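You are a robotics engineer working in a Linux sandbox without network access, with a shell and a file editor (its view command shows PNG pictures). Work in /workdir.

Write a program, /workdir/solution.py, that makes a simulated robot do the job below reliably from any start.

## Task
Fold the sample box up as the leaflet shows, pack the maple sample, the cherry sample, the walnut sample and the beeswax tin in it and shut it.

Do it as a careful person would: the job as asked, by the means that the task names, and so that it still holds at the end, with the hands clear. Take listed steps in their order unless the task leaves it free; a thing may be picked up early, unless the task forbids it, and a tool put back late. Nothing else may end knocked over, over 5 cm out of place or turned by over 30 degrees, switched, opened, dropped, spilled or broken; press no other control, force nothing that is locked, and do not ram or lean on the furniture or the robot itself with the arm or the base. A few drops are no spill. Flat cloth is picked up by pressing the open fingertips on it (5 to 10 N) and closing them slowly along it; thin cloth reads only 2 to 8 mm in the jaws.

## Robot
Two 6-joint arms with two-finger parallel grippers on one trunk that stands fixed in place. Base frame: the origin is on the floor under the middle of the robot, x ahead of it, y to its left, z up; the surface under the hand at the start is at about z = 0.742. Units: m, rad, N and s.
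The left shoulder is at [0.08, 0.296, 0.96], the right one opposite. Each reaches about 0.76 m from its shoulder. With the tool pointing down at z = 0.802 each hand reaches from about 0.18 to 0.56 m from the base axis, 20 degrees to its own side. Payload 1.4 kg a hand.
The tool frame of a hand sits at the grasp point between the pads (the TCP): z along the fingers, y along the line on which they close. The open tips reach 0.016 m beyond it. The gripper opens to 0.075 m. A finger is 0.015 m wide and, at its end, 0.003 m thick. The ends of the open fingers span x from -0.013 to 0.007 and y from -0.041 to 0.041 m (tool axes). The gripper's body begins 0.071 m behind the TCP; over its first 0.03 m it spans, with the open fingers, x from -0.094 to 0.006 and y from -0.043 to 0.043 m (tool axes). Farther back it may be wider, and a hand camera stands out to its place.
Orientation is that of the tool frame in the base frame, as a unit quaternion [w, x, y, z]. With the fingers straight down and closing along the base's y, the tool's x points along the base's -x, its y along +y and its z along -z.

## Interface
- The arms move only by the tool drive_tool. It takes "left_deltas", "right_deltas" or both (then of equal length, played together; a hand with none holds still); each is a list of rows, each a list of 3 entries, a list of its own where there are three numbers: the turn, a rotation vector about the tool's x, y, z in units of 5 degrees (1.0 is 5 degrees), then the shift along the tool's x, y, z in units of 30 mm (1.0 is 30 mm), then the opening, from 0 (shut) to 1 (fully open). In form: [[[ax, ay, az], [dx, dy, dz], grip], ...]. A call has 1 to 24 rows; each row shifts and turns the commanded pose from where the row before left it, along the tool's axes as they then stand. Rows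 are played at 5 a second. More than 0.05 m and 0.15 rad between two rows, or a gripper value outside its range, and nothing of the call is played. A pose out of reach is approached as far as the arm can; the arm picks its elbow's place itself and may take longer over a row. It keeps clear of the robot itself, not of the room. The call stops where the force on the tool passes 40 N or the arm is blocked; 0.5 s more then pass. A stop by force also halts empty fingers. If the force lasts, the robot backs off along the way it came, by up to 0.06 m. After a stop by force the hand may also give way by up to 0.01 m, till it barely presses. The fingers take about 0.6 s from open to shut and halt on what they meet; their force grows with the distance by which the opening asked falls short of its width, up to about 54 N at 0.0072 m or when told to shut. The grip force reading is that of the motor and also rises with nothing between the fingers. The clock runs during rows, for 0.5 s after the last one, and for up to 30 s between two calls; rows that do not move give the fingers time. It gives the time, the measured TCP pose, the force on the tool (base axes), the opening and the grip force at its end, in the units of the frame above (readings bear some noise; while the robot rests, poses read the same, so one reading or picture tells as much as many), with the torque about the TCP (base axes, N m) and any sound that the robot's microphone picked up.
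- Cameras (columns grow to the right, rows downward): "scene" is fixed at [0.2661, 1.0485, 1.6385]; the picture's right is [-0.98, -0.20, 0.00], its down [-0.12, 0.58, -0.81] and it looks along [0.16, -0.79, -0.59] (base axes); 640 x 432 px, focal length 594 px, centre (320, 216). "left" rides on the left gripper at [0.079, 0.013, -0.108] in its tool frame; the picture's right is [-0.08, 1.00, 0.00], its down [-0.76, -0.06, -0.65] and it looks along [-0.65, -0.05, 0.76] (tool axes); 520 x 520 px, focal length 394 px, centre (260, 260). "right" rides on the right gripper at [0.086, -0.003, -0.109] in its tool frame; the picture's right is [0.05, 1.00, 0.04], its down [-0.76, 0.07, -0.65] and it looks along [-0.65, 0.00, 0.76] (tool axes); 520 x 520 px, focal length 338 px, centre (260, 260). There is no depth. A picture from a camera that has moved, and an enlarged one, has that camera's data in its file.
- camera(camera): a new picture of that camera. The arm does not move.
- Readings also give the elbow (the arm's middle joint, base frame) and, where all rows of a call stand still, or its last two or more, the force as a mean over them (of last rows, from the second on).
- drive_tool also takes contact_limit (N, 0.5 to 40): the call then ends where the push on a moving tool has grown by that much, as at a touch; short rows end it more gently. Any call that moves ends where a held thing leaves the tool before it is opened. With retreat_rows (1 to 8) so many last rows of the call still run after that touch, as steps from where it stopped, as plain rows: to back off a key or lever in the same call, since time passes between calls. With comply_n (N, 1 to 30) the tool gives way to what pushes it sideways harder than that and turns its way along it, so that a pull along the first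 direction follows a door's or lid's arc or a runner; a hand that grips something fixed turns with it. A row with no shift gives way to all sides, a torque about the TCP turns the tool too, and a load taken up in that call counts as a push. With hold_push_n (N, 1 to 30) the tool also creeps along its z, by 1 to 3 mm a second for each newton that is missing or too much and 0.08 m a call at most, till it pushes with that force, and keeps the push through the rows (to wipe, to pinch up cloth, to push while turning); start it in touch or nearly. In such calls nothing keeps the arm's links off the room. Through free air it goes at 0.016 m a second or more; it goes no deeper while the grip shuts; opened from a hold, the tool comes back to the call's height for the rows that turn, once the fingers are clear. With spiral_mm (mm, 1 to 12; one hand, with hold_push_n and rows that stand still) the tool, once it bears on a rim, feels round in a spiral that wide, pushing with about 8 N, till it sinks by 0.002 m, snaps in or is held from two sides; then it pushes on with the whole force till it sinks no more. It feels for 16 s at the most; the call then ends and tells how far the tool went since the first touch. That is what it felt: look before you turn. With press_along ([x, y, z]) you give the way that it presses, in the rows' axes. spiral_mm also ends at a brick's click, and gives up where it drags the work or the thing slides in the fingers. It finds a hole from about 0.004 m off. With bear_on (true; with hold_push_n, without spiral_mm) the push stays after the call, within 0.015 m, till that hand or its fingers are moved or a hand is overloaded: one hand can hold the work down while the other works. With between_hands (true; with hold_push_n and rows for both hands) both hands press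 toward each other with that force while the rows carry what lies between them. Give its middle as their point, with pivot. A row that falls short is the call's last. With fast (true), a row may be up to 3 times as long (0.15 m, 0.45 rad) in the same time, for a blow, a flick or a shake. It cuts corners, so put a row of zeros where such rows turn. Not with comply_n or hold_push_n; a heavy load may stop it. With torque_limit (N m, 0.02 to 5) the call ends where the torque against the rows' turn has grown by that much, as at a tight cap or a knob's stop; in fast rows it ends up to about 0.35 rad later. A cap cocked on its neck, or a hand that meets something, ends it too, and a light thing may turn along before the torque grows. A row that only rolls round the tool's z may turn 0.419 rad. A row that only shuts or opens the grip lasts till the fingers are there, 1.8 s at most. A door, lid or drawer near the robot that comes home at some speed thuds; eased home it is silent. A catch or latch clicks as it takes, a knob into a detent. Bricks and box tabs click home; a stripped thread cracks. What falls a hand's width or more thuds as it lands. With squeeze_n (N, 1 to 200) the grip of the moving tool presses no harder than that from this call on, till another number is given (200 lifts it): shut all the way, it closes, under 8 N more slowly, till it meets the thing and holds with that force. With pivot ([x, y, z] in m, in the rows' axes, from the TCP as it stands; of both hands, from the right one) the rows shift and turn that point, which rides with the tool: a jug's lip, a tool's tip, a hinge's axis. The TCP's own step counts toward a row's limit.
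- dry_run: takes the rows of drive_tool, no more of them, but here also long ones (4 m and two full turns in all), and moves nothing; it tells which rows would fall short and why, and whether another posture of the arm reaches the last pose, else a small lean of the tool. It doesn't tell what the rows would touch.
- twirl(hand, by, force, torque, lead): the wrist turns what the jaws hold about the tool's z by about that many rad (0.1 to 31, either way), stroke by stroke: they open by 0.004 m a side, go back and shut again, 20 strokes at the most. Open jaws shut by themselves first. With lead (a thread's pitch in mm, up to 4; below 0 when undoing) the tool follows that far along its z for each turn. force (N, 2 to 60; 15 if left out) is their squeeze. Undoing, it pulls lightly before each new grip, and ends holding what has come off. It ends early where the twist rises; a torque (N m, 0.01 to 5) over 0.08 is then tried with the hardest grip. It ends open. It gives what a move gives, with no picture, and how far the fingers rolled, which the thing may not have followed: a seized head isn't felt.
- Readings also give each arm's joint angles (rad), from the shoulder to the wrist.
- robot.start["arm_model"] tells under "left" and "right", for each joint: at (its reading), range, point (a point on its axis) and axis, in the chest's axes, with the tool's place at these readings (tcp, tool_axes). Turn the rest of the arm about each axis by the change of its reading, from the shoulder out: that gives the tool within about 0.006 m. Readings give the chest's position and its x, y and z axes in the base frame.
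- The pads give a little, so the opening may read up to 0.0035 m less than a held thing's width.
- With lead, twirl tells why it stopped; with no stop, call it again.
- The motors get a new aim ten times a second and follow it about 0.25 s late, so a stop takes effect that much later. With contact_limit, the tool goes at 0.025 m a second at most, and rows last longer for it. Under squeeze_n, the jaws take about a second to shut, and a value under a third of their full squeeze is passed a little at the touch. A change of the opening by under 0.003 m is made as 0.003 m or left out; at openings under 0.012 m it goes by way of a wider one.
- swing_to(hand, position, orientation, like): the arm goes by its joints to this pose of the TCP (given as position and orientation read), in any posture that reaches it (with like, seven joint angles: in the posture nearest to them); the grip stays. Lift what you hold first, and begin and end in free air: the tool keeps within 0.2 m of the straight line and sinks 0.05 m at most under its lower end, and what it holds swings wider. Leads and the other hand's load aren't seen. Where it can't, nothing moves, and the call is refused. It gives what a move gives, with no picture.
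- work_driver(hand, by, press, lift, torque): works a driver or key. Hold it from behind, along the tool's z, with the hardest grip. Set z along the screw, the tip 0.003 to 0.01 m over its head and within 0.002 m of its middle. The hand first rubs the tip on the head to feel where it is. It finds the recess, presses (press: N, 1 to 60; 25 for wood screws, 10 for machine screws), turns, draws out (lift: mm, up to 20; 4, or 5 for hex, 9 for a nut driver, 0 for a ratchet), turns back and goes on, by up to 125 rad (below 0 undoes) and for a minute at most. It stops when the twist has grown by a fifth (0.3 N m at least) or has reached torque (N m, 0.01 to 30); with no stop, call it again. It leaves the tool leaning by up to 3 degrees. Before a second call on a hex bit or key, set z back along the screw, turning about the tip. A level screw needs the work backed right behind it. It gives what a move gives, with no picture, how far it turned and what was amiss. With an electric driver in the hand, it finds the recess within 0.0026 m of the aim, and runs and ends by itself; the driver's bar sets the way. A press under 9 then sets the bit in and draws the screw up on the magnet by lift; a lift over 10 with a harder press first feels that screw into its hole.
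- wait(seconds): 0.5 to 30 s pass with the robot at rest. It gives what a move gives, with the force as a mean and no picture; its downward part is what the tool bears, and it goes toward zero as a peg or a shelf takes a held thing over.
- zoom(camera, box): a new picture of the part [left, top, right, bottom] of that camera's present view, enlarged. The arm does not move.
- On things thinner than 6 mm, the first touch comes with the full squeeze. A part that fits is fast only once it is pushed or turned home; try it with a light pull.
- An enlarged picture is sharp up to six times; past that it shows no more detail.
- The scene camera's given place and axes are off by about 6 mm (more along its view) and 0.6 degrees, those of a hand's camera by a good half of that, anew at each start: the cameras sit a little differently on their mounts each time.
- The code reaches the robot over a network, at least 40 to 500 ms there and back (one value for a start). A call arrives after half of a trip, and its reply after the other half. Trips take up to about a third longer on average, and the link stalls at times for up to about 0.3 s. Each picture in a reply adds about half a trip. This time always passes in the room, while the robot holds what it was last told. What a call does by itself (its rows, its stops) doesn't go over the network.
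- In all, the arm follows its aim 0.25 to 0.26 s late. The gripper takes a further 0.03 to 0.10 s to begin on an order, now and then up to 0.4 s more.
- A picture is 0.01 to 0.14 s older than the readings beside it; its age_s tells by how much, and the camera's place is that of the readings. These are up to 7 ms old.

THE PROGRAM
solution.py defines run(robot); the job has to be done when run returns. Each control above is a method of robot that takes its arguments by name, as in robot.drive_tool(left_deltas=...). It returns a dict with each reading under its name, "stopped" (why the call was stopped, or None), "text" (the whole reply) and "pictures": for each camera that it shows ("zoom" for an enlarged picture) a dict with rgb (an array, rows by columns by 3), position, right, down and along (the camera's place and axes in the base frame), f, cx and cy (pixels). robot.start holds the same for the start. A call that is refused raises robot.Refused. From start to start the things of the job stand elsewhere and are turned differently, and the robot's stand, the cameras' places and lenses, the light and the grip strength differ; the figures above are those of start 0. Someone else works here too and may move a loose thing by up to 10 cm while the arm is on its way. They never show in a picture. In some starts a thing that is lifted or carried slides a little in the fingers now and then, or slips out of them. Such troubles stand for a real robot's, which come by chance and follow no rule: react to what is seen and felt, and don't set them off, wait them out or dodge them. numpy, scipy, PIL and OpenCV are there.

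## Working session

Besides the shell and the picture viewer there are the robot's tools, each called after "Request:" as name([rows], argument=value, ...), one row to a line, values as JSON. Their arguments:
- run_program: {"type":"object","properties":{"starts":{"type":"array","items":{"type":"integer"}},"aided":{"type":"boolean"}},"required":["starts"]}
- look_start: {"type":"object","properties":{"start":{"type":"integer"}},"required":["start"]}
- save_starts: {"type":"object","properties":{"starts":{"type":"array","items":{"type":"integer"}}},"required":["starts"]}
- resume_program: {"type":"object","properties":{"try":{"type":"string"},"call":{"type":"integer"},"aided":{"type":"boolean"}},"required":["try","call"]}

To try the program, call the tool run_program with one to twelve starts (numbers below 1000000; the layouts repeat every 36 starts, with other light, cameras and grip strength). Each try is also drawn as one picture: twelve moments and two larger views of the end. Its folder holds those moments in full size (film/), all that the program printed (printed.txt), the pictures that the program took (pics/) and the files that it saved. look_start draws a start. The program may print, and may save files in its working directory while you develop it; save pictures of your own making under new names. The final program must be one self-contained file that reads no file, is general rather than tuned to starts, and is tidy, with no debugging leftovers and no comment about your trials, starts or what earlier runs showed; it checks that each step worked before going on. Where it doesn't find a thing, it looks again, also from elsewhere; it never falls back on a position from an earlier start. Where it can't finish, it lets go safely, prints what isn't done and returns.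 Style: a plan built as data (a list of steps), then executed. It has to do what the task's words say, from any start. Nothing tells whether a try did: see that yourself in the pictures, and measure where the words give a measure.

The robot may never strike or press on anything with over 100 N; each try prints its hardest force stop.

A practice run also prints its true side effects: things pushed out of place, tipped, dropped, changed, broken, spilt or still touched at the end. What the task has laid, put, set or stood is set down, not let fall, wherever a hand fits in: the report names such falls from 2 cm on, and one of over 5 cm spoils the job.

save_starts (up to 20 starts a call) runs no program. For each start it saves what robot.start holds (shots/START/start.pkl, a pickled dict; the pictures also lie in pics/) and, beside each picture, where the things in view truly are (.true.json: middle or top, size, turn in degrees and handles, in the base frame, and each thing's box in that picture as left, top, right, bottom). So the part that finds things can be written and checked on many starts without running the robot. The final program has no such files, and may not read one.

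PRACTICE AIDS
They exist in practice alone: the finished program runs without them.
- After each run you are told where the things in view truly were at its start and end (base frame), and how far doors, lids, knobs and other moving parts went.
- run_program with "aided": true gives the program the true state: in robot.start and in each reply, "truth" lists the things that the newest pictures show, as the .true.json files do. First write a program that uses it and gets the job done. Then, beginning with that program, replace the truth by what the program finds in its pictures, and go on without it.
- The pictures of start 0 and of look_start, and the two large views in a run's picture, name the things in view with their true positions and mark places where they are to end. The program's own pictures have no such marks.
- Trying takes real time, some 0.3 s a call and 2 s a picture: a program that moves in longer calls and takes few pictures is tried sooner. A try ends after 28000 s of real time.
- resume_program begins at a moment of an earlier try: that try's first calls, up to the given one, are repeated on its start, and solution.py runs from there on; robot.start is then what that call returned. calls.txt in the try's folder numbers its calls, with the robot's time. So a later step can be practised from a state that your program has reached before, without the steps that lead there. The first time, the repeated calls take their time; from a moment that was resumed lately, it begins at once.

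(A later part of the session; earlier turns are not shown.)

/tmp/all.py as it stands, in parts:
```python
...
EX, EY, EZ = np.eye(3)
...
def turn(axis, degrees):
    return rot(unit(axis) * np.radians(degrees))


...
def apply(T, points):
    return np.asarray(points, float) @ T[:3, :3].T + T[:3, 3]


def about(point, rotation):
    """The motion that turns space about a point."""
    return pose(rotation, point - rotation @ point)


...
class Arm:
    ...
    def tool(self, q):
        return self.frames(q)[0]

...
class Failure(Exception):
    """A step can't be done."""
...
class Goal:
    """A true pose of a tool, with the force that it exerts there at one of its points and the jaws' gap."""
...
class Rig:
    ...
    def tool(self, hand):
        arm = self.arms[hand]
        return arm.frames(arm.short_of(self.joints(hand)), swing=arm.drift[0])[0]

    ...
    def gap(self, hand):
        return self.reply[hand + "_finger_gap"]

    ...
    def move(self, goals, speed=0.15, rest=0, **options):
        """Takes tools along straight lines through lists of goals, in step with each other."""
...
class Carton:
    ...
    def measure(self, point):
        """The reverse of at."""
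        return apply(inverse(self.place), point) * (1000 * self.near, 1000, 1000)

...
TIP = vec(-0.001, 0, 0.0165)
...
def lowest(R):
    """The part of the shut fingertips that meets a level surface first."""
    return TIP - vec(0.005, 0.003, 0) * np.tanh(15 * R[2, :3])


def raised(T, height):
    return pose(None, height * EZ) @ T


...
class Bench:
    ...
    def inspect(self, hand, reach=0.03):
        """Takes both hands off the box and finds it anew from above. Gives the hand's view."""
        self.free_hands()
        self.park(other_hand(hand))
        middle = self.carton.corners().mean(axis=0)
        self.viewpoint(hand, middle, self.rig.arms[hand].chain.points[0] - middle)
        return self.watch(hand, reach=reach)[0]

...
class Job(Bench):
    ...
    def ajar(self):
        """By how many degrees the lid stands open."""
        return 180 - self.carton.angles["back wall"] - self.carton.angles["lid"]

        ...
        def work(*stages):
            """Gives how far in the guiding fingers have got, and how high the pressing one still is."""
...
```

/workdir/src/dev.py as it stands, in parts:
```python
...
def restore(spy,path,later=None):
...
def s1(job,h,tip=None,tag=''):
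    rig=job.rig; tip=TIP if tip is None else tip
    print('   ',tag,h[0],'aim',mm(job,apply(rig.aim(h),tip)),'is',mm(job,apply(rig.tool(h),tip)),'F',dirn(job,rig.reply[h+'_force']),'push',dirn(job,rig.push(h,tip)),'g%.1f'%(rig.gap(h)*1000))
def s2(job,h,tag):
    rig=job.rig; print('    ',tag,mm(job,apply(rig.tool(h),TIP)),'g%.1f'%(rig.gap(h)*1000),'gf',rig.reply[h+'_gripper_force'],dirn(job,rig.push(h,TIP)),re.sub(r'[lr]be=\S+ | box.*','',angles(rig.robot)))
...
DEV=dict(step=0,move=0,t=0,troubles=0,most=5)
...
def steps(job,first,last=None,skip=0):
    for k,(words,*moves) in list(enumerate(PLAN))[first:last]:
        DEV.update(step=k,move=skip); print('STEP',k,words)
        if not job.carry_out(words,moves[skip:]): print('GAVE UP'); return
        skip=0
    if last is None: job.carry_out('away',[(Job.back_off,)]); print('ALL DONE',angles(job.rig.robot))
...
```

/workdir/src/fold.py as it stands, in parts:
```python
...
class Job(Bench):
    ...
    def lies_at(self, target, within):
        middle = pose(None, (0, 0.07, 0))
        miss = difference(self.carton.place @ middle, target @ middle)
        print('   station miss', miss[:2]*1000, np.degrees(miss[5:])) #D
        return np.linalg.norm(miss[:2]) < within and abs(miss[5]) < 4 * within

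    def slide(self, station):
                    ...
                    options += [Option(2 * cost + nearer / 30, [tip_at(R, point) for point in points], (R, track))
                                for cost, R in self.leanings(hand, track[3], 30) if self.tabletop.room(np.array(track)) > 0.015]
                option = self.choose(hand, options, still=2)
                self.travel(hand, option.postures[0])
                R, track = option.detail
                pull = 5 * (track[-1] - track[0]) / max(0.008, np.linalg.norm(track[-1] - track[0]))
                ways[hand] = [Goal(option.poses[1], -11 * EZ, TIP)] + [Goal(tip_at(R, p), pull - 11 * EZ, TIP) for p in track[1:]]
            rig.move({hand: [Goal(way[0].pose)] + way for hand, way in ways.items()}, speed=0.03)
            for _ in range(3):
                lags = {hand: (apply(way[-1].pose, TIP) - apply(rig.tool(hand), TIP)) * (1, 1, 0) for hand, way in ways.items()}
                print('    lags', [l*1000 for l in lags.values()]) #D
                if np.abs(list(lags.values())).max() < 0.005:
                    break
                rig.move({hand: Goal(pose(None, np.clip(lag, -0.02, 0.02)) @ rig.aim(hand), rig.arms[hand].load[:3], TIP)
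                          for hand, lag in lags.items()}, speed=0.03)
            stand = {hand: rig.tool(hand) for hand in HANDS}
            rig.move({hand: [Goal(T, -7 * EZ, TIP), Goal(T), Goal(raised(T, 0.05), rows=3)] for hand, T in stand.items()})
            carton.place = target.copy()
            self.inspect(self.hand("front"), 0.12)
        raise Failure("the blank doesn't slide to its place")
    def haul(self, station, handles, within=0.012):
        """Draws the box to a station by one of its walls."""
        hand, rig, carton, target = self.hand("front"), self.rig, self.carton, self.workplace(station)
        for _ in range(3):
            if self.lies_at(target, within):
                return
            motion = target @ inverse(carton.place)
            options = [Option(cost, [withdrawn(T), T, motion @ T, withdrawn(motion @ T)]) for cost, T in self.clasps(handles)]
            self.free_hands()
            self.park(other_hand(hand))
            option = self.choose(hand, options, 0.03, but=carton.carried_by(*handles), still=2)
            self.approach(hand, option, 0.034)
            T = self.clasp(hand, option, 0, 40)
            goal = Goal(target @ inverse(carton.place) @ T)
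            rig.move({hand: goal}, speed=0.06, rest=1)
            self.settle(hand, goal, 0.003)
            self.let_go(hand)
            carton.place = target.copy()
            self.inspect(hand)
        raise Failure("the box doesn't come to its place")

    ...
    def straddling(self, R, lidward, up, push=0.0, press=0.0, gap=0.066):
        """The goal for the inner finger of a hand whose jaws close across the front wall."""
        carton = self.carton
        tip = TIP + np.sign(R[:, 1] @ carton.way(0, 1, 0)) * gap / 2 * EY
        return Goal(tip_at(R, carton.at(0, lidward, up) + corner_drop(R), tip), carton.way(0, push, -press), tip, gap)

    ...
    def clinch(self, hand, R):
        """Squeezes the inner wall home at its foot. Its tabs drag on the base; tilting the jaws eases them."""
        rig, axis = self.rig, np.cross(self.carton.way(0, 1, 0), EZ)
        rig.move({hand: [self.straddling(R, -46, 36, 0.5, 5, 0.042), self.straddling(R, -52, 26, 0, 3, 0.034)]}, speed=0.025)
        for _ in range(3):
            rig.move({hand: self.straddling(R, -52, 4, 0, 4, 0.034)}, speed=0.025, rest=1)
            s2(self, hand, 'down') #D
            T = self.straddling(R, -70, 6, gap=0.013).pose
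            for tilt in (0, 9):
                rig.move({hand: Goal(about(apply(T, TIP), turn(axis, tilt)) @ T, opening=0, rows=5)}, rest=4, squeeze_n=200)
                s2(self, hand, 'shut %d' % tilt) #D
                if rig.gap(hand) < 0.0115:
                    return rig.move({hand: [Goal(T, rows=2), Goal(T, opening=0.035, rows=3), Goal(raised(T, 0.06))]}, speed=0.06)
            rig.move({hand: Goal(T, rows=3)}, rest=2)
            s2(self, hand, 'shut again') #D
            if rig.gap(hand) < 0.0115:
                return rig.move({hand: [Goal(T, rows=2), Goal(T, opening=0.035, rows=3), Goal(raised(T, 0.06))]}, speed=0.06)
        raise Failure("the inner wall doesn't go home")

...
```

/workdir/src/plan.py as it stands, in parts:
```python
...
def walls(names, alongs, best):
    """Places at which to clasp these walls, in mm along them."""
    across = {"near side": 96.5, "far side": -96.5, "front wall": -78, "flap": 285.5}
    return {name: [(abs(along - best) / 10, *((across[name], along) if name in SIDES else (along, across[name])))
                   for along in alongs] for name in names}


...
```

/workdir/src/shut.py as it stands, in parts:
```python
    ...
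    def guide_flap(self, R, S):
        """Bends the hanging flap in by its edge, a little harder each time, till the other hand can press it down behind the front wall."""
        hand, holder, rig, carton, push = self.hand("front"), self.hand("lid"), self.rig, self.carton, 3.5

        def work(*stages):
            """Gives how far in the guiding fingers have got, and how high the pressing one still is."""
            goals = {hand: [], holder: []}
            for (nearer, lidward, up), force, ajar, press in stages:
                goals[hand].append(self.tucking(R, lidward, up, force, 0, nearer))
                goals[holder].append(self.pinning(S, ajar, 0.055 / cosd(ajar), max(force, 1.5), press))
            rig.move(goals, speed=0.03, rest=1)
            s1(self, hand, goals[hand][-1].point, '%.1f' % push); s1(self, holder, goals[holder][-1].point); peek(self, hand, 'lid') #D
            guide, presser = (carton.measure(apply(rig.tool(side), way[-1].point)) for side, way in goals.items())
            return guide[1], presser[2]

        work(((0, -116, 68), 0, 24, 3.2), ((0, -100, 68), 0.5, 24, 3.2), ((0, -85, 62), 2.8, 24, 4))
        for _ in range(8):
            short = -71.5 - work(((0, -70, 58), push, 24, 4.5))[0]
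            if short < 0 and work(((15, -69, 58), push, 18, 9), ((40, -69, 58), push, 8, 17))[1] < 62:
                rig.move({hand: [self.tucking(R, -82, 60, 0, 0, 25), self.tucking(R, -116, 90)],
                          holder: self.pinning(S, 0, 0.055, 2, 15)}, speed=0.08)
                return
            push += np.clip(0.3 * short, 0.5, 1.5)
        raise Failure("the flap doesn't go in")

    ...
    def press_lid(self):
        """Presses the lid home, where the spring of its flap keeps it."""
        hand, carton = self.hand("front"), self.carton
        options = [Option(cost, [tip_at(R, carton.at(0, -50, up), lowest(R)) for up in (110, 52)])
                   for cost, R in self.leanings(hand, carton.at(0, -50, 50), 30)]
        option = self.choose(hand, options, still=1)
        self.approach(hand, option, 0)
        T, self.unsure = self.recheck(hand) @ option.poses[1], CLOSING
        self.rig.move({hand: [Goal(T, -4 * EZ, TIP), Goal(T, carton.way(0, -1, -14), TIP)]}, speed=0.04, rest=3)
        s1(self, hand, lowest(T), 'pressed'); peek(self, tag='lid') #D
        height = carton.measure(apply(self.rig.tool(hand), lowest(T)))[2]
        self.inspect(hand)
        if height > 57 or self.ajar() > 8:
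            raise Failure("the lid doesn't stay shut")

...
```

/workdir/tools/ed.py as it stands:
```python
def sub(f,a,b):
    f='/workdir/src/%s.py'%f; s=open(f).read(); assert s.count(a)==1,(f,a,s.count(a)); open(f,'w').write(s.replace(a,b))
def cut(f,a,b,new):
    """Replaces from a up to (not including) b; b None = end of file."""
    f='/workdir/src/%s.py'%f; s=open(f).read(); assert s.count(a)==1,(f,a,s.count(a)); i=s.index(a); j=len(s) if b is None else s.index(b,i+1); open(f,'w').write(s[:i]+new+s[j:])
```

```bash
cd /workdir && ./seg 119_43 19.0 19.9 220 | head -70; cat seg outs
```

```text
MOVE 19.0 haul back call 654
 station miss [ 0.3 -8.2] [-1.2]
MOVE 19.1 tuck_flap call 654
 work cost 0 room 1.00 at (0 283 19) lean 50 z (-0 -77) q (-23 52 83 68 45 -35) q3>83 
 hold cost 0 room 1.00 at (0 -76 55) lean 45 z (0 71) q (5 31 105 38 45 10) q3>95 apart 53 total 0 
 [661] watch flap=35(44.6)[52/126] fit 596/796 moved [ 1. -0.] 0.1 err [-6. -1. 3.] tilt 0
 3.5 l aim [ 0. -85. 62.] is [ -0.7 -88.8 59.4] F [ 1.9 -3.7 0.1] push [0. 3. 0.1] g0.0
 r aim [-0. 27.1 76.9] is [-0.2 25. 76.7] F [-1. 3.6 4.7] push [ 0.1 -1.5 -3. ] g70.6
 [668] lid: bw=90.5 fw=89.6 iw=100.4 lbe=90.1 lfe=89.6 lid=64.9 lf=59.6 rbe=90.7 rfe=89.6 wt=78.7 tilt 0
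 3.5 l aim [ 0. -70. 58.] is [ -0.7 -79. 51.8] F [ 2.3 -7. -0.4] push [0.1 4.6 1.1] g0.0
 r aim [-0. 27.1 76.9] is [-0.2 25.1 77.4] F [-0.7 4.5 6.8] push [ 0. -2.4 -4. ] g70.6
 [670] lid: bw=90.5 fw=90 iw=100.4 lbe=90.1 lfe=89.6 lid=64.2 lf=79 rbe=90.7 rfe=89.6 wt=78.7 tilt 0
 5.0 l aim [ 0. -70. 58.] is [ -0.4 -78.3 52.1] F [ 1.3 -8.2 -1.7] push [0.1 5.9 1.2] g0.0
 r aim [-0. 27.1 76.9] is [ 0.1 24.9 77.5] F [0.6 6.4 6.5] push [-0. -3.8 -4. ] g70.3
 [672] lid: bw=90.5 fw=90.5 iw=100.4 lbe=90.1 lfe=90 lid=64.2 lf=79.8 rbe=90.7 rfe=90 wt=78.7 tilt 0
 6.5 l aim [ 0. -70. 58.] is [ -0.6 -78. 52. ] F [ 2.9 -10.8 -0.9] push [-0. 7.5 1.1] g0.0
 r aim [-0. 27.1 76.9] is [ 0.3 24.9 77.4] F [2.3 7.5 5.9] push [ 0. -5.3 -3.9] g70.3
 [674] lid: bw=90.5 fw=90.5 iw=100.4 lbe=90.2 lfe=90 lid=64.2 lf=80 rbe=90.7 rfe=90 wt=78.7 tilt 0
 8.0 l aim [ 0. -70. 58.] is [ -0.5 -78. 52.1] F [ 1.5 -10.3 -1.3] push [-0. 9. 1.1] g0.0
 r aim [-0. 27.1 76.9] is [ 0.1 24.5 77.8] F [-4.7 6.2 4.1] push [ 0.1 -6.7 -3.9] g70.3
 [676] lid: bw=90.5 fw=90.5 iw=100.4 lbe=90.3 lfe=90 lid=64.2 lf=80.1 rbe=90.7 rfe=90 wt=78.7 tilt 0
 9.5 l aim [ 0. -70. 58.] is [ -0.6 -77.9 52.2] F [ 2.4 -12.7 -1.7] push [-0. 10.4 1.1] g0.0
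 r aim [-0. 27.1 76.9] is [ 0.3 24.4 77.4] F [ 0.9 10. 6.4] push [-0.1 -8.3 -3.9] g70.3
 [678] lid: bw=90.5 fw=90.5 iw=100.4 lbe=90.5 lfe=90.1 lid=64.1 lf=80.2 rbe=90.7 rfe=90.1 wt=78.7 tilt 0
 11.0 l aim [ 0. -70. 58.] is [ -0.5 -77.7 52.2] F [ 3. -15. -0.7] push [-0. 11.9 1.1] g0.0
 r aim [-0. 27.1 76.9] is [ 0.3 24.6 77.4] F [ 2.8 10.3 6.2] push [-0.1 -9.9 -3.9] g70.3
 [680] lid: bw=90.5 fw=90.6 iw=100.4 lbe=91 lfe=90.1 lid=64.2 lf=80.4 rbe=91.1 rfe=90.1 wt=78.7 tilt 0
 12.5 l aim [ 0. -70. 58.] is [ -0.5 -77.6 52.2] F [ 6.2 -14.6 0.3] push [-0.1 13.4 1. ] g0.0
 r aim [-0. 27.1 76.9] is [ 0.2 24.5 77.5] F [ 1. 10.9 6.1] push [ -0. -11.3 -3.8] g70.3
 [682] lid: bw=90.5 fw=90.6 iw=100.4 lbe=91.8 lfe=90.1 lid=64.2 lf=80.5 rbe=91.9 rfe=90.1 wt=78.7 tilt 0
 14.0 l aim [ 0. -70. 58.] is [ -2.1 -50.6 64.7] F [ 1.3 -12.7 -0.3] push [-0.5 10.4 -0.2] g0.0
 r aim [-0. 27.1 76.9] is [ 0.3 18.5 84.7] F [ 0.4 14.5 7.3] push [ -0.1 -12. -5. ] g69.9
 [684] lid: bw=90.5 fw=89.6 iw=100.3 lbe=91.2 lfe=89.6 lid=56.7 lf=123.3 rbe=91.7 rfe=89.6 wt=78.8 tilt 0
 14.0 l aim [ 40. -69. 58.] is [ 1.2 -53.2 61.9] F [-10.3 -13.4 -6.4] push [3.8 9.7 1.1] g0.0
 r aim [-0. 26.7 60.2] is [ 3.5 16.1 80.6] F [ 0.1 14.7 23.6] push [ -1.4 -14.7 -19.7] g71.0
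 [686] lid: bw=87.5 fw=89.6 iw=100.3 lbe=91.1 lfe=89.6 lid=61.7 lf=123.1 rbe=91.6 rfe=89.6 wt=78.8 tilt 0
Trouble at the step 'shut the lid': the flap doesn't go in.
 TROUBLE at call 686 tuck_flap>guide_flap bw=87.5 fw=89.6 iw=100.3 lbe=91.1 lfe=89.6 lid=61.7 lf=123.1 rbe=91.6 rfe=89.6 wt=78.8 tilt 0
 left cost 26 room 1.00 at (60 -41 172) lean 20 z (-23 26) q (43 15 101 44 88 -2) q3>101 
 [698] watch bw=46(87.6)[16/27] lid=95(92.6)[0/5] flap=79(87.2)[2/47] nwing=103(91.5)[8/19] fit 135/230 moved [-3. 21.] 2.7 err [ 1. -1. 3.] tilt 0
 [698] watch bw=86(87.6)[44/49] lid=92(92.6)[55/58] flap=69(87.2)[16/16] fit 238/266 moved [-4. 23.] 2.9 err [0. 1. 3.] tilt 0
MOVE 19.2 haul back call 698
 station miss [ -0.3 -31.3] [-4.2]
Trouble at the step 'shut the lid': the left hand has no room.
 TROUBLE at call 698 haul>choose bw=87.6 fw=89.6 iw=100.3 lfe=89.6 lid=92.6 lf=87.2 rbe=90 rlw=91.5 rs=89.6 wt=78.8 tilt 0
 left cost 19 room 1.00 at (28 -62 200) lean 0 z (0 0) q (36 33 68 79 90 -2) q3>68 
 [710] watch flap=69(87.2)[24/28] fit 236/281 moved [-3. -1.] 0.5 err [-3. 0. 3.] tilt 0
MOVE 19.3 haul back call 710
 station miss [ 2.4 -30.6] [-4.7]
Trouble at the step 'shut the lid': the left hand has no room.
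 TROUBLE at call 710 haul>choose fw=89.6 iw=100.3 lfe=89.6 llw=91.5 ls=91.5 lid=92.6 lf=87.2 rlw=91.5 rs=89.6 wt=78.8 tilt 0
 left cost 18 room 1.00 at (69 -20 198) lean 20 z (-24 -24) q (53 36 65 83 109 15) q3>65 
 [722] watch lid=90(92.6)[49/51] flap=69(87.2)[19/21] fit 283/314 moved [9. 7.] -0.4 err [6. 7. 3.] tilt 0
 [722] watch flap=69(87.2)[16/18] fit 279/309 moved [9. 7.] -0.4 err [6. 7. 3.] tilt 0
 right cost 28 room 1.00 at (122 91 214) lean 20 z (-26 -22) q (47 -4 111 49 90 1) q3>111 
 [726] watch bw=92(87.6)[78/102] lid=85(92.6)[76/90] flap=69(87.2)[50/50] nbe=116(90.0)[1/5] fit 446/536 moved [ 6. -1.] 0.1 err [ 3. -1. 3.] tilt 0
MOVE 19.4 haul back call 726
 station miss [ -3.3 -29.3] [-4.8]
Trouble at the step 'shut the lid': the left hand has no room.
 TROUBLE at call 727 haul>choose bw=87.6 fw=89.6 iw=100.3 lfe=89.6 lid=92.6 lf=87.2 rbe=90 rlw=91.5 rs=89.6 wt=78.8 tilt 0
GAVE UP
 
#!/bin/bash
# seg RUN_START FROM TO [width] : part of a log between two MOVE numbers (regex)
sed -n "/^MOVE $2/,/^MOVE $3/p" /workdir/runs/${1/_/_start}/printed.txt | grep -v "^CHECKPOINT\|trouble:" | sed -E 's/ box \[[^]]*\] [-0-9.]+//; s/ +/ /g' | cut -c1-${4:-190}
#!/bin/bash
# outs REGEX [width] : grep over all starts of the last run
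date; n=$(ls /workdir/runs | sort -V | tail -1 | cut -d_ -f1); for d in /workdir/runs/${n}_*; do echo "== $d"; grep -E "$1" $d/printed.txt | cut -c1-${2:-200}; done
```

```bash
cd /workdir && cp -r src src_ctx16a && cat tools/ed.py && python3 - <<'E'
exec(open('tools/ed.py').read())
sub('shut','''        work(((0, -116, 68), 0, 24, 3.2), ((0, -100, 68), 0.5, 24, 3.2), ((0, -85, 62), 2.8, 24, 4))
        for _ in range(8):
            short = -71.5 - work(((0, -70, 58), push, 24, 4.5))[0]
            if short < 0 and work(((15, -69, 58), push, 18, 9), ((40, -69, 58), push, 8, 17))[1] < 62:
''','''        work(((0, -116, 68), 0, 24, 3.2), ((0, -100, 68), 0.5, 24, 3.2), ((0, -85, 67), 2.8, 24, 4))
        while push < 9:
            short = -71.5 - work(((0, -70, 66), push, 24, 4.5))[0]
            if short < 0 and work(((0, -69, 59), push, 23, 5), ((15, -69, 58), push, 18, 9), ((40, -69, 58), push, 8, 17))[1] < 62:
''')
sub('fold','''        for _ in range(3):
            if self.lies_at(target, within):
                return
            motion = target''','''        for _ in range(3):
            if self.lies_at(target, within) or self.ajar() < 60:
                return
            motion = target''')
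sub('fold','"""Draws the box to a station by one of its walls."""','"""Draws the box to a station by one of its walls, unless the lid is over them."""')
cut('fold','''        for _ in range(3):
            rig.move({hand: self.straddling(R, -52, 4, 0, 4, 0.034)}''','''        raise Failure("the inner wall doesn't go home")''','''        T = self.straddling(R, -70, 6, gap=0.013).pose
        for _ in range(3):
            rig.move({hand: self.straddling(R, -52, 4, 0, 4, 0.034)}, speed=0.025, rest=1)
            s2(self, hand, 'down') #D
            for tilt in (0, 9, 0):
                rig.move({hand: Goal(about(apply(T, TIP), turn(axis, tilt)) @ T, opening=0, rows=5)}, rest=4, squeeze_n=200)
                s2(self, hand, 'shut %d' % tilt) #D
                if rig.gap(hand) < 0.0115:
                    rig.move({hand: [Goal(T, rows=2), Goal(T, opening=0.035, rows=3), Goal(raised(T, 0.06))]}, speed=0.06)
                    return
''')
E
sed -n '/def clinch/,/def seat_tabs/p' src/fold.py
cat > exp/tuck.py <<'E'
def main(spy):
    job=restore(spy,'119_start43/m18.1'); DEV['most']=3; steps(job,21)
E
./mk tuck
```

```text
def sub(f,a,b):
    f='/workdir/src/%s.py'%f; s=open(f).read(); assert s.count(a)==1,(f,a,s.count(a)); open(f,'w').write(s.replace(a,b))
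def cut(f,a,b,new):
    """Replaces from a up to (not including) b; b None = end of file."""
    f='/workdir/src/%s.py'%f; s=open(f).read(); assert s.count(a)==1,(f,a,s.count(a)); i=s.index(a); j=len(s) if b is None else s.index(b,i+1); open(f,'w').write(s[:i]+new+s[j:])
    def clinch(self, hand, R):
        """Squeezes the inner wall home at its foot. Its tabs drag on the base; tilting the jaws eases them."""
        rig, axis = self.rig, np.cross(self.carton.way(0, 1, 0), EZ)
        rig.move({hand: [self.straddling(R, -46, 36, 0.5, 5, 0.042), self.straddling(R, -52, 26, 0, 3, 0.034)]}, speed=0.025)
        T = self.straddling(R, -70, 6, gap=0.013).pose
        for _ in range(3):
            rig.move({hand: self.straddling(R, -52, 4, 0, 4, 0.034)}, speed=0.025, rest=1)
            s2(self, hand, 'down') #D
            for tilt in (0, 9, 0):
                rig.move({hand: Goal(about(apply(T, TIP), turn(axis, tilt)) @ T, opening=0, rows=5)}, rest=4, squeeze_n=200)
                s2(self, hand, 'shut %d' % tilt) #D
                if rig.gap(hand) < 0.0115:
                    rig.move({hand: [Goal(T, rows=2), Goal(T, opening=0.035, rows=3), Goal(raised(T, 0.06))]}, speed=0.06)
                    return
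        raise Failure("the inner wall doesn't go home")

    def seat_tabs(self, hand, R):
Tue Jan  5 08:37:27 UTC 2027
```

Request:
resume_program(try="119_start43", call=654, aided=true)

```text
start 43: the program ran to its end; ended at 1359 s after 41 calls; force stops 0; side effects: none; picture: runs/122_start43/film.png
truly, at the start (base frame, m): sample box middle [0.484, 0.225, 0.734], turned 144.0 degrees; maple sample middle [0.347, 0.43, 0.742], turned -136.0 degrees; sample box inside top [0.483, 0.224, 0.736], turned 144.0 degrees; cherry sample middle [0.612, 0.532, 0.742], turned -171.0 degrees; walnut sample middle [0.709, 0.421, 0.742], turned 30.0 degrees; beeswax tin middle [0.542, -0.229, 0.743], turned -176.0 degrees; sample box lid flap middle [0.304, -0.023, 0.734], turned to 0.0 degrees (shut 90.0, open 0.0); sample box lid middle [0.361, 0.056, 0.734], turned to 0.0 degrees (shut 90.0, open 0.0); sample box right side middle [0.385, 0.297, 0.734], turned to 0.0 degrees (shut 90.0, open 0.0); sample box right lid wing middle [0.269, 0.119, 0.734], turned to 0.0 degrees (shut 90.0, open 0.0); sample box right front ear middle [0.449, 0.384, 0.734], turned to -0.0 degrees (shut 90.0, open 0.0); sample box left lid wing middle [0.449, -0.012, 0.734], turned to 0.0 degrees (shut 90.0, open 0.0); sample box right back ear middle [0.323, 0.211, 0.734], turned to 0.0 degrees (shut 90.0, open 0.0); sample box back wall middle [0.421, 0.138, 0.734], turned to -0.0 degrees (shut 90.0, open 0.0); sample box front wall middle [0.547, 0.312, 0.734], turned to -0.0 degrees (shut 90.0, open 0.0); sample box wall top middle [0.564, 0.335, 0.734], turned to -0.0 degrees (shut 90.0, open 0.0)
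truly, at the end (base frame, m): sample box middle [0.398, 0.001, 0.734], turned -177.0 degrees; sample box right back ear middle [0.333, -0.081, 0.76], turned to 89.5 degrees (shut 90.0, open 0.0); sample box wall top middle [0.394, 0.079, 0.786], turned to 79.7 degrees (shut 90.0, open 0.0); sample box back wall middle [0.401, -0.082, 0.76], turned to 87.7 degrees (shut 90.0, open 0.0); sample box front wall middle [0.394, 0.083, 0.76], turned to 89.6 degrees (shut 90.0, open 0.0); sample box inner wall middle [0.394, 0.076, 0.761], turned to 100.6 degrees (shut 90.0, open 0.0); sample box lid flap middle [0.395, 0.071, 0.757], turned to 83.6 degrees (shut 90.0, open 0.0); sample box right lid wing middle [0.307, -0.008, 0.762], turned to 91.5 degrees (shut 90.0, open 0.0); sample box right side middle [0.301, -0.003, 0.76], turned to 89.7 degrees (shut 90.0, open 0.0); sample box lid middle [0.398, -0.006, 0.782], turned to 94.8 degrees (shut 90.0, open 0.0)
truly, parts that move: sample box lid flap turns from 90 (shut) to 0 (open) degrees: 0 at the start, 0 to 97.6 on the way, 83.6 at the end; sample box lid turns from 90 (shut) to 0 (open) degrees: 0 at the start, -2.6 to 94.8 on the way, 94.8 at the end; sample box right side turns from 90 (shut) to 0 (open) degrees: 0 at the start, 0 to 151.3 on the way, 89.7 at the end; sample box right lid wing turns from 90 (shut) to 0 (open) degrees: 0 at the start, -0.1 to 172 on the way, 91.5 at the end; sample box right front ear turns from 90 (shut) to 0 (open) degrees: -0 at the start, -39.3 to 154.7 on the way, 89.6 at the end; sample box left lid wing turns from 90 (shut) to 0 (open) degrees: 0 at the start, 0 to 172 on the way, 91.5 at the end; sample box right back ear turns from 90 (shut) to 0 (open) degrees: 0 at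 the start, -46.8 to 168.8 on the way, 89.5 at the end; sample box back wall turns from 90 (shut) to 0 (open) degrees: -0 at the start, -9.1 to 90.5 on the way, 87.7 at the end
id=94.8 lf=83.6 rbe=89.5 rfe=89.6 rlw=91.5 rs=89.7 wt=79.7 box [0.398, 0.001, 0.734] -177.0 tilt 0
```

```bash
cd /workdir && ./seg 122_43 21.0 21.9 200 | head -60
```

```text
MOVE 21.0 haul back call 654
 station miss [ 0.3 -8.2] [-1.2]
MOVE 21.1 tuck_flap call 654
 work cost 0 room 1.00 at (0 283 19) lean 50 z (-0 -77) q (-23 52 83 68 45 -35) q3>83 
 hold cost 0 room 1.00 at (0 -76 55) lean 45 z (0 71) q (5 31 105 38 45 10) q3>95 apart 53 total 0 
 [661] watch wt=84(78.7)[57/60] iw=95(100.4)[19/23] flap=35(44.6)[52/126] fit 598/804 moved [ 1. -0.] 0.2 err [-6. -1. 3.] tilt 0
 3.5 l aim [ 0. -85. 67.] is [ -0.5 -87.8 64.8] F [ 1.8 -5.5 -1.2] push [-0.1 2.8 -0.2] g0.0
 r aim [-0. 27.1 76.9] is [ 0. 25.3 78.2] F [1.4 3.9 6.9] push [-0.2 -2.2 -4. ] g70.3
 [668] lid: bw=90.5 fw=89.6 iw=100.3 lbe=90.2 lfe=89.6 lid=63.4 lf=58.8 rbe=90.7 rfe=89.6 wt=78.7 tilt 0
 3.5 l aim [ 0. -70. 66.] is [ -0. -77.6 57.9] F [ 2.4 -5.9 -1. ] push [-0.1 4.2 2.2] g0.0
 r aim [-0. 27.1 76.9] is [-0.1 25.7 78.8] F [0.6 5.6 6.2] push [-0.2 -3.3 -5.1] g70.3
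 [670] lid: bw=90.5 fw=89.6 iw=100.3 lbe=90.2 lfe=89.6 lid=62.2 lf=80.1 rbe=90.7 rfe=89.6 wt=78.7 tilt 0
 5.0 l aim [ 0. -70. 66.] is [ -0.3 -70.3 59. ] F [ 1.1 -5.4 -2.2] push [-0. 4.1 3.1] g0.0
 r aim [-0. 27.1 76.9] is [ 0.3 25. 79.5] F [1. 7.7 6.9] push [-0.2 -4.6 -5.2] g70.1
 [672] lid: bw=90.5 fw=89.6 iw=100.3 lbe=90.2 lfe=89.6 lid=61.7 lf=91.5 rbe=90.7 rfe=89.6 wt=78.7 tilt 0
 5.0 l aim [ 40. -69. 58.] is [ 26.8 -67.1 55.5] F [-4.5 -3. -1.5] push [1.4 4.3 2.2] g0.0
 r aim [-0. 26.7 60.2] is [ 1.1 27.3 54.4] F [-0.7 3.6 16.8] push [ 0.2 -3.3 -14.8] g71.0
 [674] lid: bw=87.2 fw=89.6 iw=100.3 lbe=89.5 lfe=89.6 lid=88.4 lf=97.6 rbe=89.4 rfe=89.6 wt=78.7 tilt 0
 left cost 18 room 1.00 at (29 -62 200) lean 0 z (0 0) q (38 38 60 82 90 -2) q3>60 
 [680] watch wt=84(79.6)[0/2] iw=95(100.6)[1/1] bw=86(None)[48/49] lid=89(88.7)[39/42] flap=70(89.2)[28/30] fit 255/284 moved [1. 3.] 1.2 err [-2. -0. 3.] tilt 0
 DONE (73 s) fw=89.6 iw=100.6 lfe=89.6 llw=91.5 lid=88.7 lf=89.2 rfe=89.6 rlw=91.5 rs=89.6 wt=79.6 tilt 0
MOVE 21.2 press_lid call 680
 left cost 0 room 1.00 at (0 -50 52) lean 0 z (0 0) q (36 47 65 68 90 1) q3>65 
 [683] watch wt=84(79.6)[0/0] iw=95(100.6)[1/1] flap=70(89.2)[28/30] fit 221/239 moved [-2. 1.] 0.1 err [-4. 1. 3.] tilt 0
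 pressed l aim [ -0. -50. 52.] is [ -2. -50.3 46.9] F [-2. 2.7 12.8] push [ 0.2 -0.9 -12.2] g0.0
 [685] lid: fw=89.6 iw=100.6 lfe=89.6 llw=91.5 ls=91.5 lid=94.8 lf=83.6 rfe=89.6 rlw=91.5 wt=79.7 tilt 0
 left cost 16 room 1.00 at (28 -62 201) lean 0 z (0 0) q (38 37 61 82 90 -2) q3>61 
 [689] watch wt=84(79.7)[3/3] iw=95(100.6)[1/1] bw=86(None)[49/50] lid=91(94.8)[47/56] flap=69(83.6)[25/28] fit 257/304 moved [-2. -2.] 0.3 err [-6. -2. 3.] tilt 0
 DONE (21 s) fw=89.6 iw=100.6 lfe=89.6 llw=91.5 lid=94.8 lf=83.6 rfe=89.6 rlw=91.5 rs=89.7 wt=79.7 tilt 0
MOVE 21.3 back_off call 689
 DONE (8 s) bw=87.7 fw=89.6 iw=100.6 lid=94.8 lf=83.6 rbe=89.5 rfe=89.6 rlw=91.5 rs=89.7 wt=79.7 tilt 0
ALL DONE bw=87.7 fw=89.6 iw=100.6 lid=94.8 lf=83.6 rbe=89.5 rfe=89.6 rlw=91.5 rs=89.7 wt=79.7 tilt 0
 
```

View /workdir/runs/122_start43/film.png

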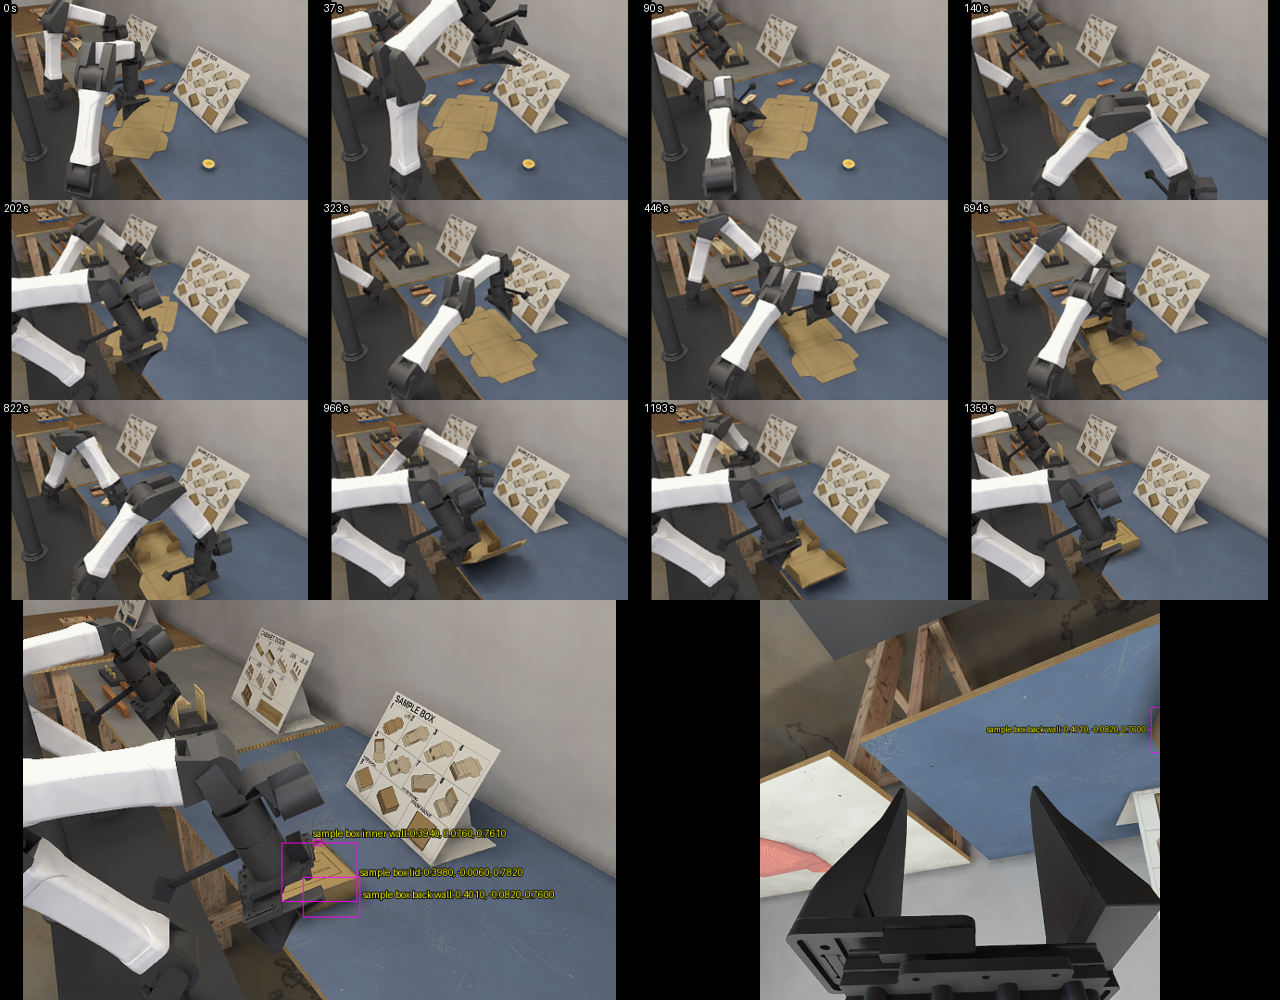

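```bash
cd /workdir && python3 - <<'E'
exec(open('tools/ed.py').read())
cut('shut','''        self.rig.move({hand: [Goal(T, -4 * EZ, TIP), Goal(T, carton''','''        self.inspect(hand)
        if height > 57''','''        for press in range(2, 17, 2):
            self.rig.move({hand: Goal(T, -press * EZ, TIP)}, speed=0.04, rest=1)
            s1(self, hand, lowest(T), 'pressed') #D
            height = carton.measure(apply(self.rig.tool(hand), lowest(T)))[2]
            if height < 53.5:
                break
''')
sub('shut','"""Presses the lid home, where the spring of its flap keeps it."""','"""Presses the lid level with the walls, where the spring of its flap keeps it."""')
E
./mk full
```

```text
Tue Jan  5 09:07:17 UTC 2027
```

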